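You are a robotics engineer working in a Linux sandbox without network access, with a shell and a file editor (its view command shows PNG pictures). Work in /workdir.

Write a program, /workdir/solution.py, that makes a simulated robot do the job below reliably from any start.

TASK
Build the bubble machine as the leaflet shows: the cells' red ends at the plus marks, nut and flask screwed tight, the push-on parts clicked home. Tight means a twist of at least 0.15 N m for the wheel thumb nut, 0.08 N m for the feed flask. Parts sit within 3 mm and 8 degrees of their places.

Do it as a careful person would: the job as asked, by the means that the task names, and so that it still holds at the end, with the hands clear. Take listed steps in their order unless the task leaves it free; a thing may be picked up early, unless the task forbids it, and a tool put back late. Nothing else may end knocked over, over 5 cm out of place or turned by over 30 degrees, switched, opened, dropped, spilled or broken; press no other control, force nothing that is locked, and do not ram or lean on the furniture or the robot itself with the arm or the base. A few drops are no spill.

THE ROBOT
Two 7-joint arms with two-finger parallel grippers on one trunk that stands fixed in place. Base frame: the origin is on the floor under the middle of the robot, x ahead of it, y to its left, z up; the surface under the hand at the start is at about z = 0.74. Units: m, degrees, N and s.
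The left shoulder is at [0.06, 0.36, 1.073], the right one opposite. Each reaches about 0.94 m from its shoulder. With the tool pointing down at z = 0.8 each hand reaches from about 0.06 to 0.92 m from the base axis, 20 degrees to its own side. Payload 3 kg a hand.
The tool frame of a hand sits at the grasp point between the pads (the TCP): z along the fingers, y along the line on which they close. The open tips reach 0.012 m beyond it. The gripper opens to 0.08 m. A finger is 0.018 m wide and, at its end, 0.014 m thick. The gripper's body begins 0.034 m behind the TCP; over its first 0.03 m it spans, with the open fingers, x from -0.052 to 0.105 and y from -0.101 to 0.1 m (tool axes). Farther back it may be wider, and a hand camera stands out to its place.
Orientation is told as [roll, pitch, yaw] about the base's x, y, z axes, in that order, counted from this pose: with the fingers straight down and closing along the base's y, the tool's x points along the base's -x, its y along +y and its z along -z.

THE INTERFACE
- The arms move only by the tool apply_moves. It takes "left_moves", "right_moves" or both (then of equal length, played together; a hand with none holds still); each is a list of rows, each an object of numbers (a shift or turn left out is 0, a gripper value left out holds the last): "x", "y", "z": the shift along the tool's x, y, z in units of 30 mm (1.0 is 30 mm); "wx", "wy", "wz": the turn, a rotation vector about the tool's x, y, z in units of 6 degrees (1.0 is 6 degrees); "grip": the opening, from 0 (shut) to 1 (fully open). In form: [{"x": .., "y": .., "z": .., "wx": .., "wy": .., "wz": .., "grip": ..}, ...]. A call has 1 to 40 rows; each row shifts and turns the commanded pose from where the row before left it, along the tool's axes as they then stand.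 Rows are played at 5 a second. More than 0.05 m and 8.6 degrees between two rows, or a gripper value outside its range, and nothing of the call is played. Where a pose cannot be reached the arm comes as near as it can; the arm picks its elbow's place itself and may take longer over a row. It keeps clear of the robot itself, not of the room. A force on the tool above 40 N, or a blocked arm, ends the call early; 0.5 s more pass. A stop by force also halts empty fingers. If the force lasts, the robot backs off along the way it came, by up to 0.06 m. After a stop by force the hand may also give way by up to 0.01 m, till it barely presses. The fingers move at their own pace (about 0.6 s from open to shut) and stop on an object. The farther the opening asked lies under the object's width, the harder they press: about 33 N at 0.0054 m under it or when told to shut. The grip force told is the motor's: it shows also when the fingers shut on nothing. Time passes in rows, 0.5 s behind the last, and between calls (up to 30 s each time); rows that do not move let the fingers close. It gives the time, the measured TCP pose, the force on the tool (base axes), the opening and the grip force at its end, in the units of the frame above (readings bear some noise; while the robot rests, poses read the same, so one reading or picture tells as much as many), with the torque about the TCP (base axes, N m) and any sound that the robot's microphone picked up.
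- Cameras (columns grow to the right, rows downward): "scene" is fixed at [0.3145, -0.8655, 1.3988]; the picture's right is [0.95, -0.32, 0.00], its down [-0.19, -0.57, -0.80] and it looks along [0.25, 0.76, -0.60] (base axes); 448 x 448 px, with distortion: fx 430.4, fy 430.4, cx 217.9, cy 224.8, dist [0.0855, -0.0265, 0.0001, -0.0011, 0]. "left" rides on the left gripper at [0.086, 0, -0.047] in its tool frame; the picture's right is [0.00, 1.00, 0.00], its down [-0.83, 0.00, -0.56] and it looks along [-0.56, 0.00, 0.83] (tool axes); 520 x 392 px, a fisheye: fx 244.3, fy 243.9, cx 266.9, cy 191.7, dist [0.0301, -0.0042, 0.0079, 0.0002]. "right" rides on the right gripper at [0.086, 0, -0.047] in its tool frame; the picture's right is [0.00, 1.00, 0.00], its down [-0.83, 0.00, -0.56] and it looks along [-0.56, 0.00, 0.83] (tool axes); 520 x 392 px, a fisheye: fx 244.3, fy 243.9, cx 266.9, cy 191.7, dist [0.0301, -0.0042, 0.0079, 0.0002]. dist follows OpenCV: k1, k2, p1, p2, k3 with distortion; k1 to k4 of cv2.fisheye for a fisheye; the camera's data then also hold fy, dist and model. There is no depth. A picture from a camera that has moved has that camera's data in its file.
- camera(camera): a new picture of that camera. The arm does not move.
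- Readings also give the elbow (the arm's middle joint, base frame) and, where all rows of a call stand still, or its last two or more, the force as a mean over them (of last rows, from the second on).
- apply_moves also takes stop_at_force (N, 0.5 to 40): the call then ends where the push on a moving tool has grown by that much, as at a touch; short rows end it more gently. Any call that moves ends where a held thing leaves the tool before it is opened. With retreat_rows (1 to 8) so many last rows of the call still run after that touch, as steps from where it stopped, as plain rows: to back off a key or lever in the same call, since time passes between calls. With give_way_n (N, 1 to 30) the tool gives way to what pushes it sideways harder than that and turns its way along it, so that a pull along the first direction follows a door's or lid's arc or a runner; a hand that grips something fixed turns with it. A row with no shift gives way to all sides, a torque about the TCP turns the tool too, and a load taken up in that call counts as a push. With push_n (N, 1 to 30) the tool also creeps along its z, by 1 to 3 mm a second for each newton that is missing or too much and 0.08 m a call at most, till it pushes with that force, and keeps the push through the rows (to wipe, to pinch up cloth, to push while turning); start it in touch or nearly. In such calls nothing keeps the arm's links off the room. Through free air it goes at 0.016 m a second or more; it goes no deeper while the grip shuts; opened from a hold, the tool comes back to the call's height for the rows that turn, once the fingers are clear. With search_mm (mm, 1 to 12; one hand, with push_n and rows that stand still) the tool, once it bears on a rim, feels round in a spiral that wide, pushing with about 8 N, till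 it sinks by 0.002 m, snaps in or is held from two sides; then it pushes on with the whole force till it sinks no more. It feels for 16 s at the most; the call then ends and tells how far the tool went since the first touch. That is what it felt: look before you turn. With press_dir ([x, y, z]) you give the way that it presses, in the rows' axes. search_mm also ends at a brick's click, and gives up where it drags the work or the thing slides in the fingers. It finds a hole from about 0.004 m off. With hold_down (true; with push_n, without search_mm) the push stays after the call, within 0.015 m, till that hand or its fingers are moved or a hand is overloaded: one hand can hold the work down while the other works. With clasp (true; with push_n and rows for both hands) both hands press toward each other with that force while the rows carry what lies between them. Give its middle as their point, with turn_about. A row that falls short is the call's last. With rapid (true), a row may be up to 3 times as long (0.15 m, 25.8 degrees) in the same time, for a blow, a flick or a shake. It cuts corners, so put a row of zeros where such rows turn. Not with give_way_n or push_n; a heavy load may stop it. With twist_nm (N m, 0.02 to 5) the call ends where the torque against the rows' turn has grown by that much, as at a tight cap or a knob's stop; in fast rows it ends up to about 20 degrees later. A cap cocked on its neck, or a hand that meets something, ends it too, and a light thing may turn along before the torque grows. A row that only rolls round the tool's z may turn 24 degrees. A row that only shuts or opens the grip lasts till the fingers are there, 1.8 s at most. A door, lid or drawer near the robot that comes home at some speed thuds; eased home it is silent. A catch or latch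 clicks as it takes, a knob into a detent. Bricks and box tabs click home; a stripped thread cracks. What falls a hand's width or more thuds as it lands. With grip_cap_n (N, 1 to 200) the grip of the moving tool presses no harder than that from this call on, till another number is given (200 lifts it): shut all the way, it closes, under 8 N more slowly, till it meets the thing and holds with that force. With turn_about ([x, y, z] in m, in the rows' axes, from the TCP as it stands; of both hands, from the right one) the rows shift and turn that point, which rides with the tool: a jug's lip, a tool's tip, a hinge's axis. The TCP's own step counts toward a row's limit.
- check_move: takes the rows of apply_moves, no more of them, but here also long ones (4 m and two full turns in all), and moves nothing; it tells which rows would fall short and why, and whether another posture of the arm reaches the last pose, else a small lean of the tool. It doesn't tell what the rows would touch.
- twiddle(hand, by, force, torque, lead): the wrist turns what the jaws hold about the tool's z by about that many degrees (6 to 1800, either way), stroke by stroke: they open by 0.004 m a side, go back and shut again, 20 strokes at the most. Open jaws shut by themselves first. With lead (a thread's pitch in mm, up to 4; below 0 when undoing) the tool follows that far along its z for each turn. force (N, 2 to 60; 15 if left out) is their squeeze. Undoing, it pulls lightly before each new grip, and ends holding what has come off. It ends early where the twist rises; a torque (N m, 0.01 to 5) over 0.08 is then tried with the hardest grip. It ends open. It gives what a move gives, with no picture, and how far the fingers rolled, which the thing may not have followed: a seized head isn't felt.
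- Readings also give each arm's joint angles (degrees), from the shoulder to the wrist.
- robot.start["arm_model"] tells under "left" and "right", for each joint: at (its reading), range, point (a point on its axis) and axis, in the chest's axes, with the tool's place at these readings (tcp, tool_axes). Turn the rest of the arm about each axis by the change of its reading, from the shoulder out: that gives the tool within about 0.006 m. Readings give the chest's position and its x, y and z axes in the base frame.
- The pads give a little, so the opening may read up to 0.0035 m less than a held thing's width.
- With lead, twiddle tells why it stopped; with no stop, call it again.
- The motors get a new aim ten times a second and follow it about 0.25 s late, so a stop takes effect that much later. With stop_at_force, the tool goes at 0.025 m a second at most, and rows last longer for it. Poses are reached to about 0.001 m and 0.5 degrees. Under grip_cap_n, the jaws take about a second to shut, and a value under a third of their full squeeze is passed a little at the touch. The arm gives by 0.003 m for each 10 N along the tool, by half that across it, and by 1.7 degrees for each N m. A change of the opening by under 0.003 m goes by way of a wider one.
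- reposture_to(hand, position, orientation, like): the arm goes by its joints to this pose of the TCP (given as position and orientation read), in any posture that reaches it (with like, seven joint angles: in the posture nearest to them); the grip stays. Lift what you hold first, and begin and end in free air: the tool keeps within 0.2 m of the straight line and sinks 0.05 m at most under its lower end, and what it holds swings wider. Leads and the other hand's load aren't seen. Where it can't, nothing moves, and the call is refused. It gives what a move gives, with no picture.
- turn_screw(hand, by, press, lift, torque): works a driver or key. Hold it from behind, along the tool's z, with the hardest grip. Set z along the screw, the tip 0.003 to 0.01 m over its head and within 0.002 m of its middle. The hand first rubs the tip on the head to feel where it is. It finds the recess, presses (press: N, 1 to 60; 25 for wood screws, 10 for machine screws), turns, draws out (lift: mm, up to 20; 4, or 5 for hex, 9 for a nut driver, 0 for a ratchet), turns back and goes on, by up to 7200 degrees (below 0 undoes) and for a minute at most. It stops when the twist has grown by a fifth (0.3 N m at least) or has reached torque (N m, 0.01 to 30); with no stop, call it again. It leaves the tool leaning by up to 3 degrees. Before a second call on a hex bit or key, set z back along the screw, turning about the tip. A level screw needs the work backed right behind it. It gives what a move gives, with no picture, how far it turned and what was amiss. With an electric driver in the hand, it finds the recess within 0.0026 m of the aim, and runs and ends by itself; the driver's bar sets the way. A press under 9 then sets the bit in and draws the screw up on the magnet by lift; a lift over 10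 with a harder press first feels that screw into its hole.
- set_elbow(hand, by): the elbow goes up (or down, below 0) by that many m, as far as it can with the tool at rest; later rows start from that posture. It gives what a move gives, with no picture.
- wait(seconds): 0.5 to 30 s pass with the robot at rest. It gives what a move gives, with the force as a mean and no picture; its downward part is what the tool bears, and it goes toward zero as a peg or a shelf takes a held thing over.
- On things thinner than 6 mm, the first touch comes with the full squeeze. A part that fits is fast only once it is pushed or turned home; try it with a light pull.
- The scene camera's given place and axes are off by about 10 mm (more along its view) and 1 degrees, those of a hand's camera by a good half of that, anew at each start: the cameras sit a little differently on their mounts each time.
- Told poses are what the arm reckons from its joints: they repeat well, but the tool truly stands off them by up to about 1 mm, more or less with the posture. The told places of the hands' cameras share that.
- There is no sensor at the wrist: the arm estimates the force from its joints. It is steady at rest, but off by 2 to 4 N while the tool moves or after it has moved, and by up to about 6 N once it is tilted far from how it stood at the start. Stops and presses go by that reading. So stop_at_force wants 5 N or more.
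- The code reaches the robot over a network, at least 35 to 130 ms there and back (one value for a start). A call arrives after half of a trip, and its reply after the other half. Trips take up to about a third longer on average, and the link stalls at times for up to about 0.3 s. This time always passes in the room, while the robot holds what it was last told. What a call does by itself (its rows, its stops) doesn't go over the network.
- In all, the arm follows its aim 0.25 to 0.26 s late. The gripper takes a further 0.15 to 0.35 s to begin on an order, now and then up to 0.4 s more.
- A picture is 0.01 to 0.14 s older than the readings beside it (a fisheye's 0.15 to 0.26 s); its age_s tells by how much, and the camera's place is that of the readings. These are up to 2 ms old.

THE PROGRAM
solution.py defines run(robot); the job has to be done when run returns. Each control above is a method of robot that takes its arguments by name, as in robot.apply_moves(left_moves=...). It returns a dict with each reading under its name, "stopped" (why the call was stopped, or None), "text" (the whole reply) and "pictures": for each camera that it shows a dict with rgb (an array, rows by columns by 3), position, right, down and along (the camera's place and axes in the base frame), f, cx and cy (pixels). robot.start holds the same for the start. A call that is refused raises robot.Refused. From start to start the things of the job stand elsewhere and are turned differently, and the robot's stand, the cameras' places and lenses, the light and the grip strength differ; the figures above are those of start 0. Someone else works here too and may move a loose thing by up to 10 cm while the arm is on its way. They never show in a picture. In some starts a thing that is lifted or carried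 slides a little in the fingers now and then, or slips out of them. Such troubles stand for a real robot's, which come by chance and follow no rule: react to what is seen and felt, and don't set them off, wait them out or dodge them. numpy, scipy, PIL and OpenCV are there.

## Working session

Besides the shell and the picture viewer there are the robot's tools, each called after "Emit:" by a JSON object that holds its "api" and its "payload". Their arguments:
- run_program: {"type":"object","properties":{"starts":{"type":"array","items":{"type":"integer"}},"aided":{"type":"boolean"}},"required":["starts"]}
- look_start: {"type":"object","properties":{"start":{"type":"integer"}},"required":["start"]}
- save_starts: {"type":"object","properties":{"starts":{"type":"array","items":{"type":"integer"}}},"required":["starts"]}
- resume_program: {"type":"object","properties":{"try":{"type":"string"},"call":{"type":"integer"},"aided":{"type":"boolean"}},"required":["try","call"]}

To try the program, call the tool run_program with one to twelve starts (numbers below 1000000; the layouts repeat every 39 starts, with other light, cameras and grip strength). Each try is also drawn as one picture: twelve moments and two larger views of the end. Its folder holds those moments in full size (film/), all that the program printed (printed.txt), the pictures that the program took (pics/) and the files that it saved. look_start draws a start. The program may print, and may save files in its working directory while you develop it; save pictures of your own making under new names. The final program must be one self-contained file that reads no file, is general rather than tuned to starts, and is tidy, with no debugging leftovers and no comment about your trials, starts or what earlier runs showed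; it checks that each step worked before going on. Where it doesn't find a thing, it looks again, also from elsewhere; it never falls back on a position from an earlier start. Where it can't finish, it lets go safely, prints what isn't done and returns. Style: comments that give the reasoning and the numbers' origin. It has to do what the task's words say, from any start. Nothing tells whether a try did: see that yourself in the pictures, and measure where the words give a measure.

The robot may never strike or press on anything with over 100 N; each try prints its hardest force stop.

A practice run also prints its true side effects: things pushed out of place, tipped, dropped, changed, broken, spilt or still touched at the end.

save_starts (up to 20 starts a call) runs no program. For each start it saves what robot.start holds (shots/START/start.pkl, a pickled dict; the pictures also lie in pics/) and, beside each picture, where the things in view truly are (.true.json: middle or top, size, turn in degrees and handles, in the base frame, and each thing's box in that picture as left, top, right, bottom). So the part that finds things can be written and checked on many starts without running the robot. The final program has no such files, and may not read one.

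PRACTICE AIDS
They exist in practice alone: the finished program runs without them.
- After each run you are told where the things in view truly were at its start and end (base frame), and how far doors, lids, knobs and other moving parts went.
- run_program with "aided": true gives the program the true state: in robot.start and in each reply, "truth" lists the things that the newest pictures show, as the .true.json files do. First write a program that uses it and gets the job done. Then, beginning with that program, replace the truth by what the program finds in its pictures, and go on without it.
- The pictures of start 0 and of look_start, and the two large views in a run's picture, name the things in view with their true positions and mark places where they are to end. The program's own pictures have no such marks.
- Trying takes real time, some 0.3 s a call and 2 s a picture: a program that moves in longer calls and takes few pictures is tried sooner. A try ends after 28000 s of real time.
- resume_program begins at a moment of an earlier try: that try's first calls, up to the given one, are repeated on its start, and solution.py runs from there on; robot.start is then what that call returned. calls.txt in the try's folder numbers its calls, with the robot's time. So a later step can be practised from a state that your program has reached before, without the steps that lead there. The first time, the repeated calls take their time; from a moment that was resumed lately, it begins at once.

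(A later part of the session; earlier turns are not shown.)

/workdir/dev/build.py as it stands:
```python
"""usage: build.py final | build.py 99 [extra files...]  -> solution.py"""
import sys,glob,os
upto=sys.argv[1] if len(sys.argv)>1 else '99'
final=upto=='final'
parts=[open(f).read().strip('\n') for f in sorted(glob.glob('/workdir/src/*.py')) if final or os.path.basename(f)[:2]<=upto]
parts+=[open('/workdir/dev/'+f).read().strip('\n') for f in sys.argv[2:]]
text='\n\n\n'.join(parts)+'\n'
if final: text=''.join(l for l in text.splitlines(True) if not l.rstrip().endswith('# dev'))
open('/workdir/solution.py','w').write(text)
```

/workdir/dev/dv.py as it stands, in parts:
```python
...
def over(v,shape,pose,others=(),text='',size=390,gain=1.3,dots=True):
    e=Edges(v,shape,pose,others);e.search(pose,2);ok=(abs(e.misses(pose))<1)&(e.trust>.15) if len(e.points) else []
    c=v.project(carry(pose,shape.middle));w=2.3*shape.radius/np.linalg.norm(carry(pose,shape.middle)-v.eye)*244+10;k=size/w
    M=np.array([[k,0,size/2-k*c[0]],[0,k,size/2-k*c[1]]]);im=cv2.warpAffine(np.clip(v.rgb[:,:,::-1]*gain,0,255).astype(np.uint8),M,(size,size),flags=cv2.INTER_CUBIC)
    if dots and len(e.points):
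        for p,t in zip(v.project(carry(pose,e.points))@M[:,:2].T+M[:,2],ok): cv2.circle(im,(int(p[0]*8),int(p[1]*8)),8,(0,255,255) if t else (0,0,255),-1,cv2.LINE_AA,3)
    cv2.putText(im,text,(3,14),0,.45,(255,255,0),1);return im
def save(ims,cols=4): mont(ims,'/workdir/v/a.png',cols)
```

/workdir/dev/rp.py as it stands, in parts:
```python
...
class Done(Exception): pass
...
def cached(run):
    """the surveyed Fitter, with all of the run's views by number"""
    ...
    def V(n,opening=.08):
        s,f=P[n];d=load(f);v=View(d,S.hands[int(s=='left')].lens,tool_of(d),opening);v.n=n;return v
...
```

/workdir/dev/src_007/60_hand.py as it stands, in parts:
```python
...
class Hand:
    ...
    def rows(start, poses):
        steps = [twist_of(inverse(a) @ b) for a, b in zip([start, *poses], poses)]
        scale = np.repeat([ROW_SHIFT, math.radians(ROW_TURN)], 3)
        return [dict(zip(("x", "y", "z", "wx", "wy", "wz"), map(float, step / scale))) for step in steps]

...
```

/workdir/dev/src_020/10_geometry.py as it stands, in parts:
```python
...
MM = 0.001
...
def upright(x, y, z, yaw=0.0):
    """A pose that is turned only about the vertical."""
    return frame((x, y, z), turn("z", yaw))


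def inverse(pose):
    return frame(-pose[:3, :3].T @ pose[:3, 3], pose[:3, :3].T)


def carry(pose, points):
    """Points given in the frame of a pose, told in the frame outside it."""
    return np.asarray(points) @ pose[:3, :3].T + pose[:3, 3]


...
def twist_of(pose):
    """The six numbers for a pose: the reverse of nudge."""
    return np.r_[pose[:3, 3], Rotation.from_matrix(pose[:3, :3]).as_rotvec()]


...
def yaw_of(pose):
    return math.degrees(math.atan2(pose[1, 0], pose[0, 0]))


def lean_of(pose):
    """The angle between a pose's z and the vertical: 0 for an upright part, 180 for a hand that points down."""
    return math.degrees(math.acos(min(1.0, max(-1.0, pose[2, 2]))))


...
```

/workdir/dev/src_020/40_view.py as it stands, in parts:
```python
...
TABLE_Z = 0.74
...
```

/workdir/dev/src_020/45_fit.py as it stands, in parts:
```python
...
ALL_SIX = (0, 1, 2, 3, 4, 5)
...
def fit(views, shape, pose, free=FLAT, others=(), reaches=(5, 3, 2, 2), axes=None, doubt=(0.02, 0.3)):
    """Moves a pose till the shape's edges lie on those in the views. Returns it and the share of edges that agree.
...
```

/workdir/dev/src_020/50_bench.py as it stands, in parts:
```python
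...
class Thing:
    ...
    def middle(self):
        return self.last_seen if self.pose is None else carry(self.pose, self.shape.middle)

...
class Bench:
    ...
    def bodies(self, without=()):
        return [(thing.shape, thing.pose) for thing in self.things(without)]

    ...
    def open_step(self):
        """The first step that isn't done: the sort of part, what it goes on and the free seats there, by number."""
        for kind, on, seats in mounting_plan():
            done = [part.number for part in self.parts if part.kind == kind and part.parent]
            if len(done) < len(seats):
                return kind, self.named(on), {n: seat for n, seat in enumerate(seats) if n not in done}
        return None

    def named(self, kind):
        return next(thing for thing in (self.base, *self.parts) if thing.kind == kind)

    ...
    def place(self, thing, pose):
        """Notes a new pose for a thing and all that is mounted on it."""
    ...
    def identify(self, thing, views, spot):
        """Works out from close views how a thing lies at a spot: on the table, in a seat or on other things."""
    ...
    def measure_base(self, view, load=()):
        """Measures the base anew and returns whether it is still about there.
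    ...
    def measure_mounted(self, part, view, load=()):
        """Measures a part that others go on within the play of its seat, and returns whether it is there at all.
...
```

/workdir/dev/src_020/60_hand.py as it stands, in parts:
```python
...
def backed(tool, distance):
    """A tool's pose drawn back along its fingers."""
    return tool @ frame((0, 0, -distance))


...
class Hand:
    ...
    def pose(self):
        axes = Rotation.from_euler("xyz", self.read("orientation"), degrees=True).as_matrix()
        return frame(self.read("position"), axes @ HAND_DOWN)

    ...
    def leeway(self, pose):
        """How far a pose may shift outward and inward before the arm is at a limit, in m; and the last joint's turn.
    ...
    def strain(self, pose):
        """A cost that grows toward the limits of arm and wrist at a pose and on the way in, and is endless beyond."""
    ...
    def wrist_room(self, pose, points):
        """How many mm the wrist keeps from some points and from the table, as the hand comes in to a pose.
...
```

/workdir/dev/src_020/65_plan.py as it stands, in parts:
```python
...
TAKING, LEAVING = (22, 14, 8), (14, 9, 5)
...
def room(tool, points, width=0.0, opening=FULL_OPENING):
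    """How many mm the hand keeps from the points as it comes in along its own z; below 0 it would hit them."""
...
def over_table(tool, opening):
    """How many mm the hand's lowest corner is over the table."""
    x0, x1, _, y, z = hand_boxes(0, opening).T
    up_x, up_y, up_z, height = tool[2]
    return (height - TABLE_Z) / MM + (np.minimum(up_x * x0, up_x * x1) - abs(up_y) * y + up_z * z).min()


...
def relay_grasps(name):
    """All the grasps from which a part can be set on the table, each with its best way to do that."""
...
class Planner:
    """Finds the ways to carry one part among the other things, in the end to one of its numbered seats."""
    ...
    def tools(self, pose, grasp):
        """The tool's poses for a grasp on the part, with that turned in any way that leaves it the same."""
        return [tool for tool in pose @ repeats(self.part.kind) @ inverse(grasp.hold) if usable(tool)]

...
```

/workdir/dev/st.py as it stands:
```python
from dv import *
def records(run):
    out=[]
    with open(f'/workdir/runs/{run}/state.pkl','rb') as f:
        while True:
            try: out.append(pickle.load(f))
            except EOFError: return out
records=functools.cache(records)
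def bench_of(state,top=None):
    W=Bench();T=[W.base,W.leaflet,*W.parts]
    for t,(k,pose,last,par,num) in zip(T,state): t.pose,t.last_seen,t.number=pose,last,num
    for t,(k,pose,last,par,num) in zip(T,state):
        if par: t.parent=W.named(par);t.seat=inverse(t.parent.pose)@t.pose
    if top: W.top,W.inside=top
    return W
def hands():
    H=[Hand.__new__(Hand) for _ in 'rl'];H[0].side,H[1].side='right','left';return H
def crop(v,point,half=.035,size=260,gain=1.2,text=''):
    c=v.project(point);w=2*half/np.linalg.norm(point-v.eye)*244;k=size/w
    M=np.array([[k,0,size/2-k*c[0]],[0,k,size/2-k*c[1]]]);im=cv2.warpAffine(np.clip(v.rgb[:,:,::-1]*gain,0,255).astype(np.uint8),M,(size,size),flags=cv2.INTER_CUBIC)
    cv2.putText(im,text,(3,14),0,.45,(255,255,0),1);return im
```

View /workdir/v/a.png

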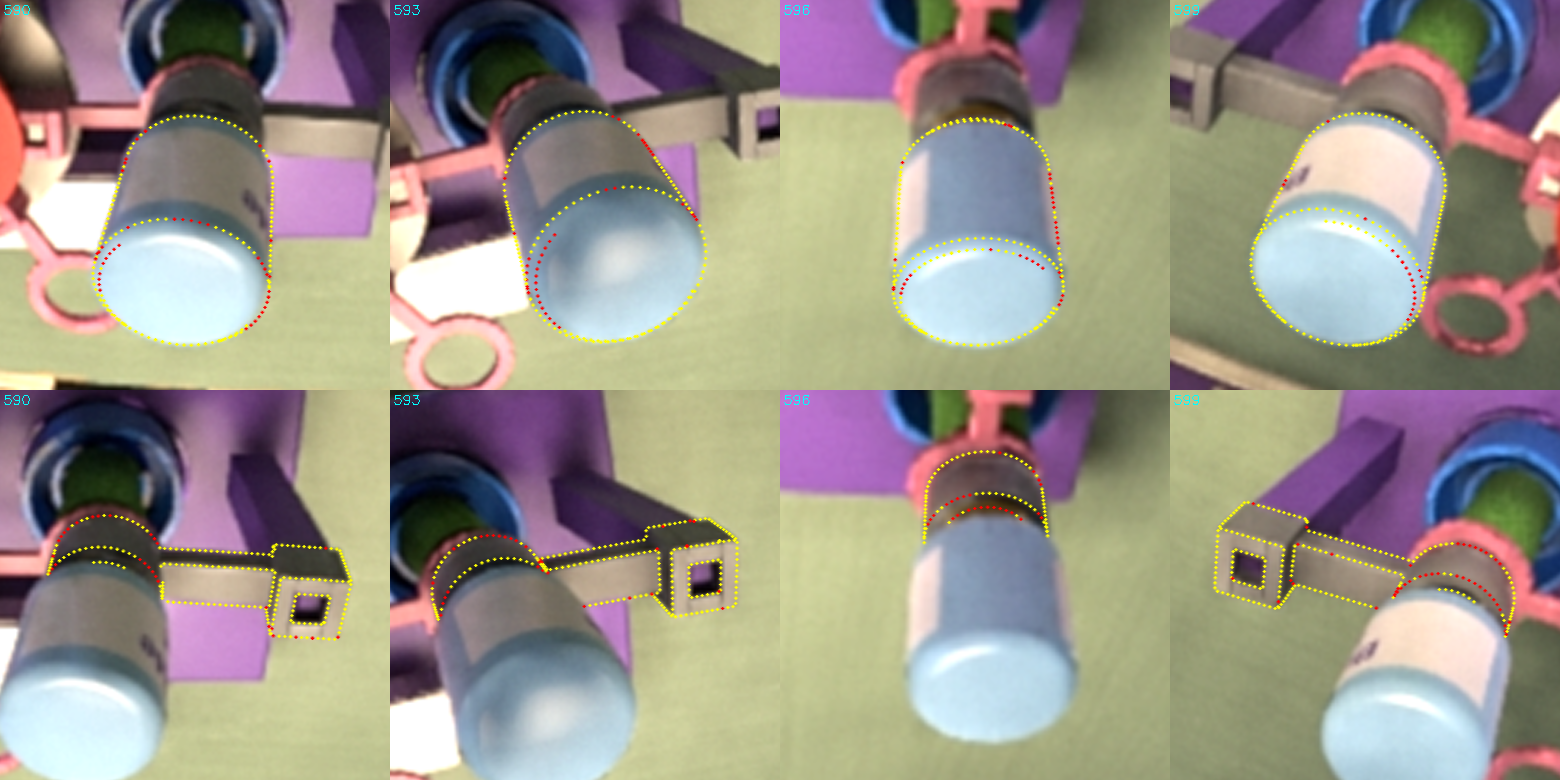

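```bash
cd /workdir/dev; sed -n 500,535p ../runs/020_start203/calls.txt | tr '\n' ';'; echo; tail -52 ../runs/020_start205/calls.txt | head -42| tr '\n' ';'; cat > s4.py <<'EOF'
from rp import *
for run in sys.argv[1:]:
    S=cached(run);B=S.bench
    while step:=B.open_step():
        kind,parent,seats=step
        if kind=='flask': break
        p=next(p for p in B.parts if p.kind==kind and p.parent is None);n=min(seats)
        p.parent,p.number=parent,n;B.place(p,parent.pose@seats[n])
    fl,arm=B.named('flask'),B.named('arm');fl.pose=None;ims=[]
    for n in S.ns[-7:-3]:
        v=S.V(n,.03);
        if not B.measure_base(v): continue
        B.measure_mounted(B.named('hub'),v)
        pa,ag=fit([v],arm.shape,arm.pose,ALL_SIX,B.bodies([arm]),(8,5,3,2,2,2),doubt=((MM,MM,5*MM),.2))
        print(run,n,'arm',round(ag,2),twist_of(inverse(arm.pose)@pa)*(1e3,1e3,1e3,57.3,57.3,57.3));ims.append(over(v,arm.shape,arm.pose,B.bodies([arm]),str(n)))
    if run.endswith('203'): save(ims)
EOF
echo; python s4.py 020_start203 020_start205 020_start200; sed -n 80,241p ../src/60_hand.py
```

```text
500 1192.1 s camera;501 1194.0 s apply_moves;502 1196.7 s apply_moves;503 1198.5 s apply_moves;504 1200.2 s apply_moves;505 1207.4 s apply_moves;506 1208.8 s apply_moves;507 1210.0 s wait;508 1210.1 s camera;509 1211.8 s apply_moves;510 1213.8 s apply_moves;511 1215.1 s apply_moves;512 1216.7 s apply_moves;513 1217.9 s wait;514 1218.0 s camera;515 1222.0 s apply_moves;516 1223.8 s apply_moves;517 1225.0 s wait;518 1225.1 s camera;519 1226.9 s apply_moves;520 1229.3 s apply_moves;521 1231.0 s apply_moves;522 1232.7 s apply_moves;523 1238.4 s apply_moves;524 1239.6 s wait;525 1239.7 s camera;526 1241.4 s apply_moves;527 1243.0 s apply_moves;528 1244.6 s apply_moves;529 1285.4 s twiddle;530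 1286.7 s apply_moves;531 1288.4 s apply_moves;532 1290.0 s apply_moves;533 1291.1 s wait;534 1291.3 s camera;535 1294.0 s apply_moves;
438 975.4 s camera;439 980.3 s apply_moves;440 983.6 s apply_moves;441 984.6 s wait;442 984.6 s camera;443 986.5 s apply_moves;444 989.0 s apply_moves;445 990.2 s apply_moves;446 991.7 s apply_moves;447 997.3 s apply_moves;448 998.5 s apply_moves;449 999.6 s wait;450 999.6 s camera;451 1001.6 s apply_moves;452 1003.6 s apply_moves;453 1004.7 s apply_moves;454 1006.3 s apply_moves;455 1007.3 s wait;456 1007.4 s camera;457 1011.0 s apply_moves;458 1012.6 s apply_moves;459 1013.6 s wait;460 1013.6 s camera;461 1015.4 s apply_moves;462 1017.7 s apply_moves;463 1019.5 s apply_moves;464 1021.1 s apply_moves;465 1026.1 s apply_moves;466 1027.2 s wait;467 1027.2 s camera;468 1029.0 s apply_moves;469 1030.6 s apply_moves;470 1071.3 s twiddle;471 1072.5 s apply_moves;472 1074.1 s apply_moves;473 1075.6 s apply_moves;474 1076.7 s wait;475 1076.7 s camera;476 1083.4 s apply_moves;477 1084.5 s wait;478 1084.6 s camera;479 1088.8 s apply_moves;
            wrist = out - WRIST_OFFSET * unit(forearm - (forearm @ along) * along)
            span = math.hypot(*wrist)
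            upper, lower = (math.degrees(math.acos(wrist[2] / span) + sign * math.acos(
                min(1.0, max(-1.0, (own ** 2 + span ** 2 - other ** 2) / (2 * own * span)))))
                for sign, own, other in ((-1, UPPER_ARM, FOREARM), (1, FOREARM, UPPER_ARM)))
            # Both links are cranked at the elbow, by 14.6 and 12.1 degrees.
            swing, upper, lower = math.degrees(math.atan2(wrist[1], wrist[0])), upper - 14.6, lower + 12.1
            axes = turn("z", swing) @ turn("y", lower)
            forearm = axes[:, 2]
        x, y, z = along @ axes
        twist, bend = math.degrees(math.atan2(y, x)), math.degrees(math.atan2(math.hypot(x, y), z))
        x, y, _ = (pose[:3, 1] * mirror * mirror[1]) @ axes @ turn("z", twist) @ turn("y", bend)
        roll = wrap(math.degrees(math.atan2(-x, y)) + 45) - 45
        return np.array([swing, upper, 0, lower - upper, twist, bend, roll]), span

    def leeway(self, pose):
        """How far a pose may shift outward and inward before the arm is at a limit, in m; and the last joint's turn.

        Inward the arm folds up, or the forearm comes into line with the tool, where a tilt would spin the wrist round;
        an upright tool passes that by. A degree counts as 2 mm, and a bend to the side for less than one downward.
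        """
        (*_, twist, bend, roll), span = self.posture(pose)
        bend *= math.cos(math.radians(twist)) + 0.6 * abs(math.sin(math.radians(twist)))
        bend += 2 * max(0, lean_of(pose) - 160)
        return UPPER_ARM + FOREARM - span, min(span - FOLDED, 2 * MM * bend), abs(roll + 45)

    def strain(self, pose):
        """A cost that grows toward the limits of arm and wrist at a pose and on the way in, and is endless beyond."""
        # Far over on the other side it would meet the other arm, even with that at rest. The last joint may turn by
        # 164 degrees either way, of which 12 are kept to spare.
        across = max(0, *(-SIDES[self.side] * carry(pose, np.array([(0, 0, 0), LAST_JOINT]))[:, 1]))
        if across > 0.34:
            return math.inf
        *slacks, roll = self.leeway(pose)
        if min(slacks) < 8 * MM or roll > 152:
            return math.inf
        slack, roll = min(*slacks, *self.leeway(backed(pose, 0.05))[:2]), max(roll, abs(self.wrist_turn(pose)))
        if slack < 8 * MM or roll > 152:
            return math.inf
        return (0.02 / slack) ** 2 + (roll / 110) ** 4 + (across / 0.22) ** 4

    def wrist_room(self, pose, points):
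        """How many mm the wrist keeps from some points and from the table, as the hand comes in to a pose.

        It lies beside the last joint, toward the forearm: a drum of 60 mm radius with round ends, 180 mm long.
        """
        wrist = pose @ upright(*LAST_JOINT, SIDES[self.side] * self.posture(pose)[0][6]) @ frame((WRIST_OFFSET, 0, 0))
        x, y, z = carry(inverse(wrist), np.vstack([points, (*wrist[:2, 3], TABLE_Z)])).T / MM
        return np.sqrt(x ** 2 + np.maximum(abs(y) - 30, 0) ** 2 + np.maximum(z, 0) ** 2).min() - 60

    def within_reach(self, pose, spare=0.03):
        """The pose, shifted level toward the shoulder or away from it as far as need be."""
        step = 5 * MM * unit((pose[:3, 3] - SHOULDERS[self.side]) * (1, 1, 0))
        for _ in range(60):
            outward, inward, _ = self.leeway(pose)
            if min(outward, inward) > spare or inward < spare < outward < spare + 5 * MM:
                break
            pose = shifted(pose, -step if outward < spare else step)
        return pose

    def path(self, line, pace, spin=8.0, ease=True):
        """Poses a row apart along a line of poses; the yaw goes the way round that the wrist allows.

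        A row shifts by pace and turns by spin at the most (its limit is 8.6 degrees); with ease, the first and last
        rows are shorter.
        """
        values = np.array([[*pose[:3, 3], self.easy_yaw(pose[:3, 3]) + self.wrist_turn(pose),
                            *split_turn(pose[:3, :3])[1]] for pose in line])
        changes = np.diff(values, axis=0)
        small = np.array([gap(a, b)[1] < 12 for a, b in itertools.pairwise(line)])
        changes[small, 3] = wrap(changes[small, 3])
        values[1:] = values[0] + np.cumsum(changes, axis=0)
        angles = abs(changes[:, 3]) + np.degrees(np.linalg.norm(changes[:, 4:], axis=1))
        marks = np.r_[0, np.cumsum(np.maximum(np.linalg.norm(changes[:, :3], axis=1) / pace, angles / spin))]
        count = max(1, math.ceil(marks[-1]))
        steps = np.ones(count) if count < 3 or not ease else np.r_[0.5, np.ones(count - 1), 0.6, 0.25]
        times = np.cumsum(steps) / steps.sum() * marks[-1]
        rows = np.transpose([np.interp(times, marks, column) for column in values.T])
        return [frame(v[:3], Rotation.from_rotvec(v[4:]).as_matrix() @ turn("z", v[3]) @ HAND_DOWN) for v in rows]

    def call(self, name, **arguments):
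        """Calls one of the robot's controls, notes the readings, and checks that a held part is still there."""
        before = self.pose[:3, 3]
        reply = getattr(self.robot, name)(**arguments)
        self.readings.update(reply)
        if self.part and (self.opening < 0.7 * self.width or "left the tool" in reply["text"]):
            part, self.part, back = self.part, None, before - self.pose[:3, 3]
            # The fingers take a moment to shut and the arm to stop, so it fell a little way back.
            part.lose(self.pose[:3, 3] + unit(back) * min(0.1, np.linalg.norm(back)))
            raise Trouble(f"{part} slipped out of the fingers")
        return reply

    def play(self, poses, opening=None, **options):
        """Plays poses as rows, 40 to a call, and returns the last reply."""
        scale = np.repeat([ROW_SHIFT, math.radians(ROW_TURN)], 3)
        for first in range(0, len(poses), 40):
            batch = poses[first:first + 40]
            rows = [dict(zip(("x", "y", "z", "wx", "wy", "wz"), map(float, twist_of(inverse(a) @ b) / scale)))
                    for a, b in zip([self.aim, *batch], batch)]
            if opening is not None:
                rows[0]["grip"] = float(np.clip(opening / FULL_OPENING, 0, 1))
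            reply = self.call("apply_moves", **{self.side + "_moves": rows}, **options)
            off, turned = gap(batch[-1], self.pose)
            # The arm lands within 0.3 mm of its aim, so half of a small miss is taken for an error in the aim.
            share = 1.0 if reply["stopped"] or "push_n" in options or off > MM or turned > 1 else 0.5
            self.aim = batch[-1] @ nudge(share * twist_of(inverse(batch[-1]) @ self.pose))
            if reply["stopped"] or off > 0.01:
                break
        return reply

    def move(self, *legs, pace=BRISK, opening=None, **options):
        """Moves along legs, each a pose or a line of poses, and eases off at the end of each."""
        poses = [self.aim]
        for leg in legs:
            poses += self.path([poses[-1], *np.reshape(leg, (-1, 4, 4))], pace)
        return self.play(poses[1:], opening, **options)

    def feel(self, goal):
        """Moves slowly toward a pose till it touches something."""
        return self.move(goal, pace=GENTLE, stop_at_force=TOUCH)

    def press(self, force, **options):
        """Pushes straight down with a force for a second, or as long as a search takes."""
        way = [float(value) for value in -self.aim[2, :3]]
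        return self.play([self.aim] * 5, push_n=force, press_dir=way, **options)

    def raise_elbow(self):
        """The elbow sags sideways over many moves, which uses up the last joint's range; this puts it back on top."""
        shoulder = SHOULDERS[self.side]
        aside = np.cross(unit((carry(self.pose, LAST_JOINT) - shoulder) * (1, 1, 0)), self.read("elbow") - shoulder)[2]
        if abs(aside) > 0.09:
            before = self.pose  # dev
            self.call("set_elbow", hand=self.side, by=0.3)
            self.aim = self.pose
            note("  elbow", self.side, aside, np.cross(unit((carry(self.pose, LAST_JOINT) - shoulder) * (1, 1, 0)), self.read("elbow") - shoulder)[2], gap(before, self.pose)[0] / MM)  # dev

    def awry(self):
        """By how many degrees a joint has wound away from the posture with the elbow on top."""
        return abs(self.read("joint angles") - self.posture(self.pose)[0]).max()

    def untangle(self):
        """Takes the arm up to its rest, as far as it gets, and there by its joints to the usual posture."""
        self.move(self.within_reach(raised(self.aim, max(0, self.rest[2, 3] - self.aim[2, 3]))), self.rest)
        note("  UNTANGLE", self.side, self.read("joint angles"), self.pose[:3, 3] / MM)  # dev
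        with contextlib.suppress(self.robot.Refused):
            self.call("reposture_to", hand=self.side, position=self.rest[:3, 3].tolist(), orientation=[0, 0, 0],
                      like=self.posture(self.rest)[0].tolist())
        self.aim = self.pose
        note("    now", self.read("joint angles"), self.pose[:3, 3] / MM)  # dev

    def unwind(self):
        """Rolls the tool back from the end of the last joint's range, where screwing leaves it."""
        wound = SIDES[self.side] * (self.read("joint angles")[6] + 45)
        rolls = np.arange(8, abs(wound) - 70, 8)
        if len(rolls):
            self.play([self.aim @ upright(0, 0, 0, math.copysign(roll, wound)) for roll in rolls])

    def look(self):
        """A picture from where the hand stands. It may be 0.26 s old, so the hand first rests."""
        self.call("wait", seconds=0.5)
        picture = self.robot.camera(camera=self.side)["pictures"][self.side]
        return View(picture, self.lens, self.pose, self.opening * MM)Traceback (most recent call last):
  File "/workdir/dev/s4.py", line 14, in <module>
    pa,ag=fit([v],arm.shape,arm.pose,ALL_SIX,B.bodies([arm]),(8,5,3,2,2,2),doubt=((MM,MM,5*MM),.2))
          ~~~^^^^^^^^^^^^^^^^^^^^^^^^^^^^^^^^^^^^^^^^^^^^^^^^^^^^^^^^^^^^^^^^^^^^^^^^^^^^^^^^^^^^^^
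  File "/workdir/src/45_fit.py", line 86, in fit
    stiffness = np.broadcast_to(1 / np.array(doubt, float).reshape(2, -1), (2, 3)).ravel()[free]
                                    ~~~~~~~~^^^^^^^^^^^^^^
ValueError: setting an array element with a sequence. The requested array has an inhomogeneous shape after 1 dimensions. The detected shape was (2,) + inhomogeneous part.
```

View /workdir/v/a.png

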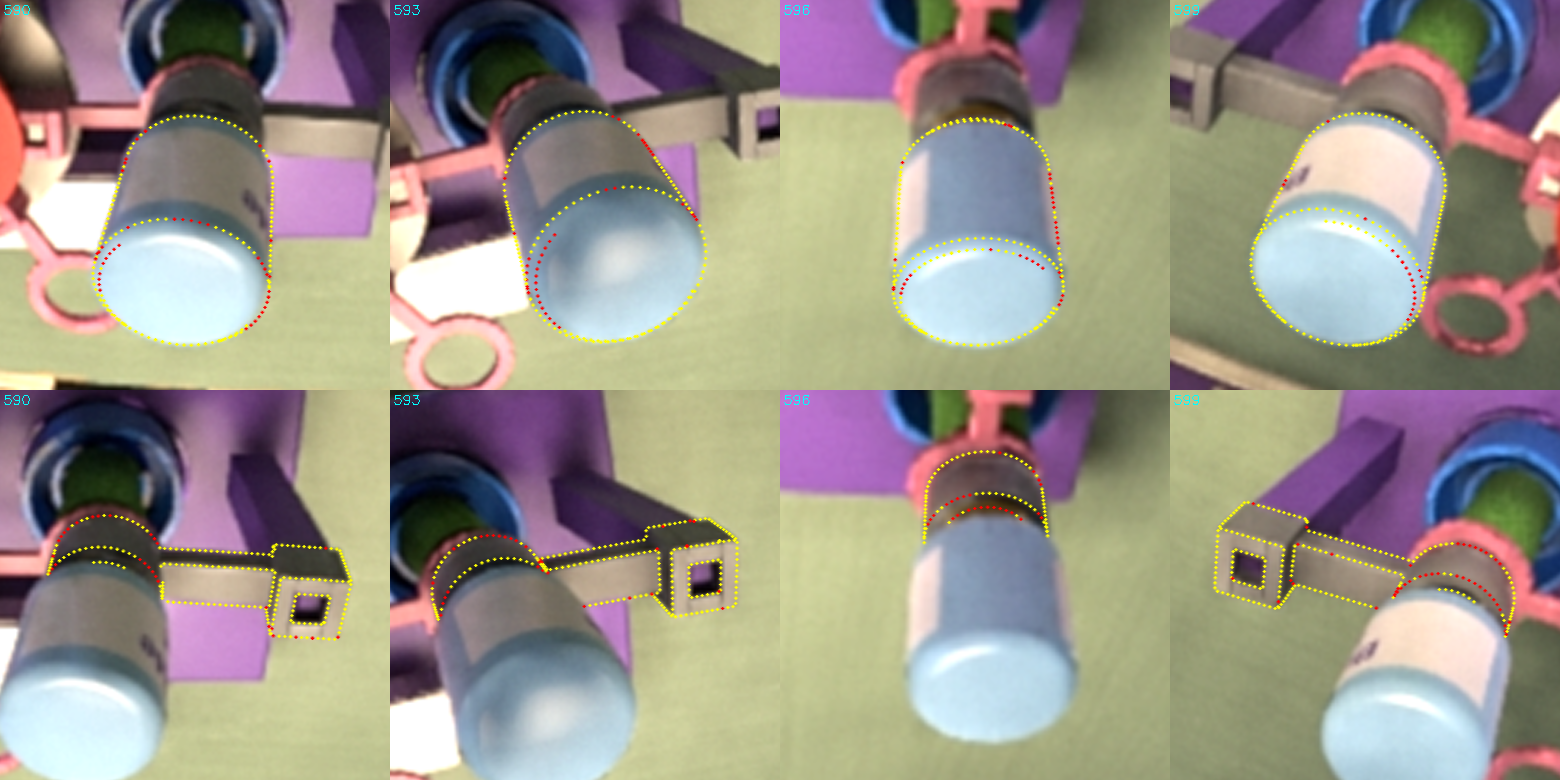

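```bash
cd /workdir/dev; sed -i 's/doubt=((MM,MM,5\*MM),.2)/doubt=((MM,MM,2*MM),(.2,.2,.2))/' s4.py; python s4.py 020_start203 020_start205 020_start200; grep -h -A7 " arm mount" ../runs/016_start*/notes.txt | grep -v "hover\|grip\|base" | cut -c1-220 | head -30; grep -h -A12 " flask mount" ../runs/016_start*/notes.txt | grep -v "hover\|grip\|base" | cut -c1-330 | head -40
```

```text
020_start203 569 arm 0.9 [ 0.041  0.271 -0.431 -0.239  0.068 -0.417]
020_start203 573 arm 0.0 [0. 0. 0. 0. 0. 0.]
020_start203 580 arm 0.46 [-0.342  2.644  0.883 -0.881  2.451 -3.154]
020_start203 590 arm 0.74 [-0.346  0.144  1.179 -1.803  4.273 -0.798]
020_start205 504 arm 0.73 [-0.249  0.035 -0.275  0.659 -0.319 -0.022]
020_start205 508 arm 0.0 [0. 0. 0. 0. 0. 0.]
020_start205 515 arm 0.69 [-0.317  0.005  0.432 -0.301  0.32  -0.332]
020_start205 524 arm 0.76 [-0.025  0.201  0.247 -0.055 -0.139 -0.781]
020_start200 508 arm 0.75 [-0.218  0.108 -0.636 -0.441 -0.312 -0.453]
020_start200 519 arm 0.76 [-0.675  0.344  0.071  1.097  0.03  -1.224]
020_start200 528 arm 0.65 [ 0.25  -0.078  0.205 -0.232 -0.215 -0.421]
674 arm mount right 4.03 2.47 39.80 31.80 [793.6 -140.9 754.5] [633.9 -163.3 846.3] 0.00 0.01 17.80 0.00 0.00
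686   hold 0.65 -0.08 0.50 [-0.2 -0.0 -0.1 -0.0 2.0 -0.9] 17.90
688     [-0.31 -0.63 -0.78] [-1.9 0.9 4.2] heard: snap
692   seated arm 0.78 [0.16 -0.33 -0.99] 0.49
--
733 arm mount right 1.02 2.47 39.80 31.80 [615.0 -628.9 754.5] [542.4 -159.1 846.2] 0.00 0.01 17.80 0.00 0.00
745   hold 0.76 -0.15 0.52 [-0.8 0.1 -0.2 0.2 5.0 3.6] 17.90
747     [-0.1 0.0 -1.4] [-1.2 0.2 5.0] heard: snap
751   seated arm 0.77 [-0.02 -0.33 -0.73] 0.43
--
653 arm mount left 2.22 2.49 39.80 31.80 [609.5 -143.6 754.5] [524.8 -85.1 846.5] 0.00 0.01 17.80 0.00 0.00
666   hold 0.97 -0.17 -0.08 [0.5 0.0 -0.1 0.2 -1.2 -4.0] 17.80
668     [0.18 0.47 -0.16] [0.50 0.20 -0.40] heard: snap | stopped in row 6 (left hand): the force on the tool changed by as much as was asked; the command
672   seated arm 0.89 [0.15 0.32 -0.23] 0.37
--
568 arm mount right 0.51 2.47 39.80 31.80 [755.0 -375.6 754.5] [646.9 -43.2 846.9] 0.00 0.00 17.80 0.00 0.00
580   hold 0.59 -0.82 -0.21 [-0.3 -0.1 -0.2 -0.1 -1.6 -1.7] 17.80
582     [0.5 -0.3 11.0] [-1.5 -0.2 0.9] stopped in row 3 (right hand): the force on the tool changed by as much as was asked; the commanded pose now l
583     [0.2 -0.3 -1.5] [-4.0 -2.0 10.8] heard: snap
--
688 arm mount right 0.29 2.47 39.80 31.80 [616.7 -280.0 754.5] [503.0 -93.4 846.4] 0.00 0.01 17.80 0.00 0.00
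700   hold 0.68 -0.31 0.77 [-0.0 0.1 -0.1 0.0 -0.1 5.5] 17.70
702     [0.3 -0.3 11.4] [-2.7 1.7 -0.9] stopped in row 3 (right hand): the force on the tool changed by as much as was asked; the commanded pose now l
703     [0.22 -0.60 -0.87] [-7.1 -3.1 14.2] heard: snap
--
604 arm mount right 0.71 2.47 39.80 31.80 [720.6 -560.0 754.5] [644.7 -216.5 846.1] 0.00 0.01 17.80 0.00 0.00
616   hold 0.70 -0.16 0.45 [-0.7 -0.1 -0.1 -0.0 3.3 -10.2] 17.80
618     [-0.14 -0.49 -0.87] [-3.1 -0.5 4.3] heard: snap
622   seated arm 0.80 [-0.09 -0.23 -0.79] 0.27
--
692 flask mount right 0.29 0.28 56 48 [705.0 -540.0 790.0] [635.8 -111.5 886.2] 0.00 0.01 34 0.00 0.00
703   hold 0.70 1.05 -0.43 [-0.1 0.0 0.2 -0.3 -0.4 0.0] 33.10
703   parent arm 40.60 0.69 [-0.7 0.3 -0.0 0.0 0.0 -9.5] 179.46
705     [0.4 0.2 8.1] [-0.70 -0.10 -0.80] stopped in row 4 (right hand): the force on the tool changed by as much as was asked; the commanded pose now l
706     [0.0 -0.3 3.5] [-6.8 -2.1 7.2] 
708   twiddle 423.68 [0.52 0.75 -0.27] [-0.30 -0.50 -0.20] 51.30 fingers rolled: 492.0 | strokes: 5 | stopped: the twist at the wrist rose to the torque asked for hub -1.0
713   parent arm 44.10 0.71 [0.6 0.2 0.0 -0.0 0.0 3.3] 179.64
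713   seated flask 0.91 [0.10 -0.10 -1.10] 0.22
722 review 716
--
751 flask mount right 0.34 0.28 56 48 [750.0 -600.0 790.0] [541.9 -107.0 886.5] 0.00 0.01 34 0.00 0.00
762   hold 0.81 -0.30 -1.34 [0.3 0.0 -0.2 -0.4 -1.9 -0.1] 33.10
762   parent arm 74.44 0.83 [-1.0 0.4 -0.0 0.0 0.0 -12.7] 179.27
764     [0.1 0.2 3.7] [1.00 0.80 0.50] stopped in row 5 (right hand): the force on the tool changed by as much as was asked; the commanded pose now l
766   twiddle 442.27 [0.91 -0.05 0.49] [1.20 0.10 0.00] 51.30 fingers rolled: 492.0 | strokes: 5 | stopped: the twist at the wrist rose to the torque asked for hub 0.0
771   parent arm 83.68 0.81 [1.1 -0.3 0.0 -0.0 -0.0 6.0] 179.61
771   seated flask 0.94 [0.22 0.10 -0.82] 0.22
780 review 774
--
672 flask mount left 0.35 0.28 56 48 [601.5 218.3 790.0] [531.0 -32.0 885.7] 0.00 0.00 34 0.00 0.00
680 DROP flask [601.6 219.8 815.5]
680 TROUBLE the feed flask slipped out of the fingers
688   locate flask 0.82 [600.7 218.9 770.0]
698     find flask 80.78 0.65 [601.0 218.9 770.0] 0.00
698 flask mount left 0.32 0.29 56 48 [601.1 218.9 790.0] [531.0 -32.0 885.7] 0.00 0.00 34 0.00 0.00
709   hold 0.80 1.12 -0.58 [-0.4 -0.1 0.1 0.0 -1.0 0.0] 33.00
709   parent arm 44.50 0.78 [0.5 -0.3 0.0 -0.0 0.0 1.2] -179.93
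711     [0.2 -0.2 3.3] [-0.20 0.30 0.00] stopped in row 6 (left hand): the force on the tool changed by as much as was asked; the commanded pose now li
713   twiddle 394.93 [-0.6 -1.5 -1.1] [-0.60 0.50 -0.10] 51.30 fingers rolled: 514.0 | strokes: 6 | stopped: the twist at the wrist rose to the torque asked for hub -1.0
717   parent arm 27.56 0.75 [-0.1 0.2 -0.0 0.0 -0.0 -8.7] 179.57
717   seated flask 0.90 [-0.3 -0.3 -1.5] 0.27
726 review 720
--
587 flask mount left 0.80 0.29 56 48 [776.9 149.9 796.4] [641.5 8.8 886.3] 0.00 0.00 34 0.00 0.00
589   short 22.40  [16.0 50.0 0.0 73.3 -0.3 56.7 -117.8]
600   hold 0.85 0.33 -1.41 [-0.1 -0.1 0.1 -0.1 -0.6 0.0] 32.80
600   parent arm 41.22 0.85 [0.8 0.1 0.0 -0.0 0.0 2.4] -179.86
602     [0.4 0.2 4.0] [1.20 0.30 0.90] stopped in row 5 (left hand): the force on the tool changed by as much as was asked; the commanded pose now li
604   twiddle 475.76 [-0.05 -0.60 -0.24] [-0.3 -1.2 2.6] 51.20 fingers rolled: 492.0 | strokes: 5 | stopped: the twist at the wrist rose to the torque asked for hub 3.0
609   parent arm 116.22 0.80 [-0.6 -0.3 0.0 -0.0 -0.0 -8.5] 179.65
```

View /workdir/v/a.png

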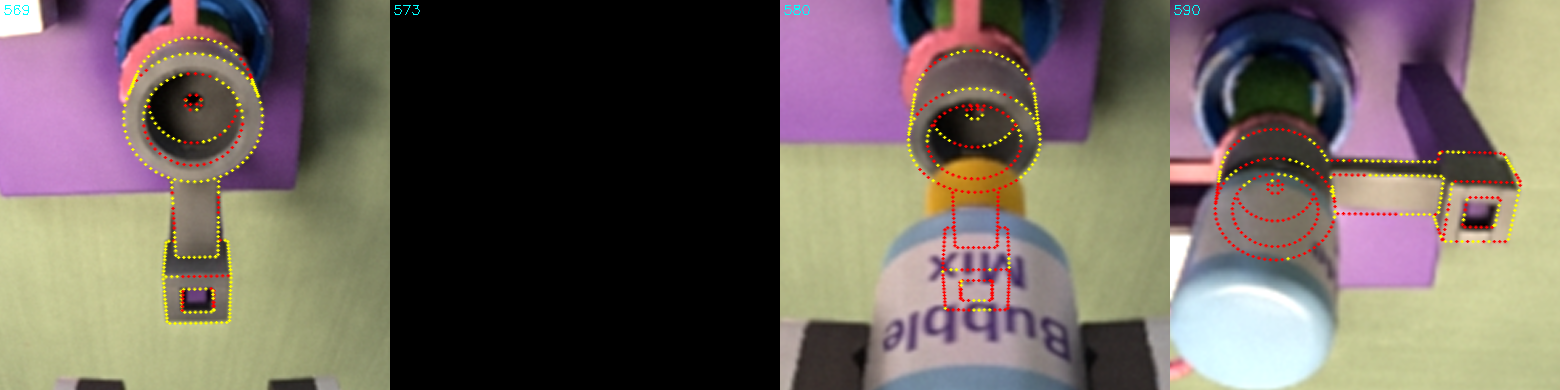

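```bash
cd /workdir/dev; cat > s5.py <<'EOF'
from rp import *
S=cached('020_start182');B=S.bench
def do(kinds):
    while (step:=B.open_step()) and step[0] in kinds:
        kind,parent,seats=step;p=next(p for p in B.parts if p.kind==kind and p.parent is None);n=min(seats)
        p.parent,p.number=parent,n;B.place(p,parent.pose@seats[n])
do(('cell','knob','cover'))
w=min((p for p in B.parts if p.kind=='wand'),key=lambda p:np.linalg.norm(p.middle[:2]-(.871,-.046)))
w.pose=None;vs=[S.V(n) for n in (233,237,240)];B.identify(w,vs,np.array([.923,-.104,.747]));print(w.middle,yaw_of(w.pose),'leaflet',B.leaflet.pose[:3,3],yaw_of(B.leaflet.pose),carry(inverse(B.leaflet.pose),w.middle))
B.named('gearbox').pose=upright(.72,-.555,TABLE_Z,0);B.named('flask').pose=upright(.58,-.01,TABLE_Z,0)
pickle.dump(([(t.kind,t.pose,t.last_seen,None if t.parent is None else t.parent.kind,t.number) for t in (B.base,B.leaflet,*B.parts)],(B.top,B.inside)),open('/tmp/st182.pkl','wb'))
for h in S.hands:
    P=Planner(S.hands,B,w);cnt=collections.Counter();rows=[]
    for g in relay_grasps('wand'):
        for tool in P.tools(w.pose,g):
            if over_table(tool,g.width+TAKING[-1])<=1: cnt['table']+=1;continue
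            if h.strain(tool)==math.inf: cnt['strain']+=1;rows.append(('S',round(180-lean_of(tool)),np.round(h.leeway(tool),3),np.round(h.leeway(backed(tool,.05)),3)));continue
            rooms={t.kind:round(room(tool,pts,g.width,g.width+8),1) for t,_,pts in P.others};rooms['wrist']=round(h.wrist_room(tool,P.cloud),1)
            cnt['reach']+=1;print(h.side,round(180-lean_of(tool)),round(g.cost,1),g.width,round(h.strain(tool),1),{k:v for k,v in rooms.items() if v<5})
    print(h.side,cnt);rows.sort(key=lambda r:-r[2][0])
    for r in rows[:8]: print(r)
EOF
(python s5.py > /tmp/ob 2>&1 &)
cat > ../solution.py <<'EOF'
def run(robot):
    def show(tag, r):
        print(tag, r["left_position"], r["left_orientation"], r["left_force"], r.get("left_ft_torque"), r["left_gripper_width"], r["stopped"], [l for l in r["text"].splitlines() if "heard" in l or "rolled" in l or "stroke" in l])
    show("start", robot.start)
    r = robot.apply_moves(left_moves=[{}] * 5, push_n=8, press_dir=[0, 0, 1]); show("press", r)
    r = robot.wait(seconds=0.5); show("wait", r)
    robot.camera(camera="left")
    for i in range(7):
        r = robot.twiddle(hand="left", by=100, lead=3, torque=0.11); show("twiddle", r)
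        robot.camera(camera="left")
        if r["stopped"]: break
EOF
```

```text
(no output)
```

Emit:
{"api": "resume_program", "payload": {"try": "020_start203", "call": 527}}

```text
start 203: the program ran to its end; ended at 1348 s after 15 calls; force stops 0; side effects: none; picture: runs/021_start203/film.png
truly, at the start (base frame, m): machine base middle [0.503, 0.029, 0.792], turned -85.0 degrees; battery cell middle [0.477, 0.36, 0.747], turned 2.0 degrees; battery cell middle [0.5, 0.388, 0.747], turned 171.0 degrees; wheel gearbox middle [0.593, 0.313, 0.785], turned -80.0 degrees; drip dish middle [0.634, 0.408, 0.753], turned -135.0 degrees; foam wick middle [0.326, 0.042, 0.766], turned -55.0 degrees; bubble wand middle [0.523, -0.187, 0.747], turned 98.0 degrees; bubble wand middle [0.388, -0.27, 0.747], turned -156.0 degrees; bubble wand middle [0.389, -0.363, 0.747], turned -102.0 degrees; bubble wand middle [0.373, -0.091, 0.747], turned 106.0 degrees; bubble wand middle [0.506, -0.286, 0.747], turned 177.0 degrees; bubble wand middle [0.703, -0.276, 0.747], turned 153.0 degrees; wheel hub middle [0.698, -0.127, 0.749], turned 101.0 degrees; battery cover middle [0.386, 0.13, 0.75], turned -88.0 degrees; speed knob middle [0.365, -0.19, 0.749], turned 45.0 degrees; fan motor middle [0.71, 0.073, 0.759], turned -118.0 degrees
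truly, at the end (base frame, m): machine base middle [0.503, 0.029, 0.792], turned -85.0 degrees; wheel gearbox middle [0.527, 0.043, 0.805], turned -84.0 degrees; drip dish middle [0.534, -0.031, 0.773], turned -143.0 degrees; foam wick middle [0.534, -0.031, 0.79], turned -87.0 degrees; bubble wand middle [0.523, 0.101, 0.829], turned 94.0 degrees; bubble wand middle [0.479, 0.01, 0.829], turned -146.0 degrees; bubble wand middle [0.475, 0.069, 0.829], turned 154.0 degrees; bubble wand middle [0.576, 0.075, 0.829], turned 34.0 degrees; bubble wand middle [0.531, -0.015, 0.829], turned -86.0 degrees; bubble wand middle [0.579, 0.017, 0.829], turned -26.0 degrees; wheel hub middle [0.527, 0.043, 0.827], turned 154.0 degrees; battery cover middle [0.459, 0.037, 0.77], turned -85.0 degrees; speed knob middle [0.451, 0.135, 0.769], turned 47.0 degrees; fan middle [0.521, 0.117, 0.798], turned -157.0 degrees; air duct middle [0.521, 0.117, 0.788], turned 80.0 degrees; wheel thumb nut middle [0.527, 0.043, 0.844], turned -97.0 degrees
start [0.5344, -0.0307, 0.8952] [0.0, 0.2, -85.9] [0.0, 0.4, 0.0] [-0.16, -0.31, -0.08] 0.033 stopped in row 4 (left hand): the force on the tool changed by as much as was asked; the commanded pose now lies on the row's line, as far along as the tool got ['heard: pop']
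press [0.5351, -0.0303, 0.8897] [0.0, -0.1, -85.9] [-1.0, 2.4, 7.2] [-0.26, -0.28, -0.08] 0.033 None []
wait [0.5351, -0.0303, 0.8896] [0.0, -0.1, -85.9] [-1.1, 2.4, 7.2] [-0.25, -0.29, -0.11] 0.033 None []
twiddle [0.5343, -0.0314, 0.8862] [-0.2, 0.1, 174.2] [-1.0, 0.2, 0.1] [0.03, -0.18, 0.17] 0.0514 None ['fingers rolled: 100.0', 'strokes: 2']
twiddle [0.5341, -0.0313, 0.8859] [-0.2, 0.3, 134.4] [-0.1, 0.4, 0.3] [-0.01, -0.22, 0.21] 0.0514 None ['fingers rolled: 100.0', 'strokes: 2']
twiddle [0.5324, -0.032, 0.8854] [-0.3, 0.1, 94.2] [0.0, 0.6, 0.6] [-0.15, -0.13, 0.05] 0.0514 None ['fingers rolled: 100.0', 'strokes: 2']
twiddle [0.5319, -0.0323, 0.8854] [-0.3, 0.5, 114.2] [-0.3, 1.0, -0.4] [-0.09, -0.14, -0.04] 0.0514 None ['fingers rolled: 100.0', 'strokes: 2']
twiddle [0.5331, -0.0323, 0.8858] [-0.4, 0.5, 134.1] [0.3, 0.8, 0.2] [-0.15, -0.05, -0.02] 0.051 None ['fingers rolled: 100.0', 'strokes: 2']
twiddle [0.5338, -0.0319, 0.8852] [-0.6, 0.4, 112.5] [0.6, 1.2, -0.1] [-0.04, -0.06, 0.1] 0.051 the twist at the wrist rose to the torque asked for ['fingers rolled: 11.0', 'strokes: 2']
```

```bash
cd /workdir; python dev/build.py final; cat /tmp/ob | cut -c1-200 | head -70
```

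```text
[ 0.924 -0.104  0.747] 86.8094180671141 leaflet [ 0.981 -0.049  0.74 ] -90.0 [ 0.055 -0.057  0.007]
right 45 3.4 14 6.8 {'base': -14.2, 'wrist': np.float64(-12.4)}
right 45 8.7 14 5.1 {'base': -12.2, 'wrist': np.float64(-10.2)}
right Counter({'table': 2882, 'strain': 768, 'reach': 2})
('S', 52, array([ 0.013,  0.014, 26.155]), array([ 0.057, -0.003,  2.212]))
('S', 52, array([ 0.011,  0.015, 29.026]), array([ 0.055, -0.002,  1.94 ]))
('S', 52, array([ 0.01 ,  0.017, 33.041]), array([ 0.054, -0.001,  0.697]))
('S', 52, array([ 0.006,  0.02 , 40.877]), array([ 0.051, -0.001,  0.038]))
('S', 45, array([ 0.005,  0.038, 73.262]), array([ 0.046,  0.019, 37.626]))
('S', 37, array([ 0.004,  0.056, 93.414]), array([ 0.039,  0.038, 78.723]))
('S', 60, array([ 0.003,  0.01 , 21.546]), array([ 0.044, -0.01 ,  8.723]))
('S', 45, array([ 0.002,  0.043, 79.891]), array([ 0.043,  0.02 , 39.633]))
left Counter({'table': 2882, 'strain': 770})
('S', 45, array([ -0.078,   0.057, 174.132]), array([ -0.037,   0.062, 175.016]))
('S', 52, array([-0.087,  0.053, 61.972]), array([-0.045,  0.057, 63.11 ]))
('S', 45, array([-0.088,  0.063, 77.758]), array([-0.049,  0.069, 78.593]))
('S', 52, array([-0.089,  0.052, 61.925]), array([-0.047,  0.057, 63.065]))
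('S', 45, array([ -0.09 ,   0.081, 154.261]), array([ -0.055,   0.087, 154.955]))
('S', 52, array([-0.09 ,  0.053, 62.53 ]), array([-0.049,  0.058, 63.657]))
('S', 45, array([-0.091,  0.067, 76.222]), array([-0.053,  0.073, 77.011]))
('S', 45, array([-0.092,  0.067, 76.189]), array([-0.054,  0.072, 76.98 ]))
```

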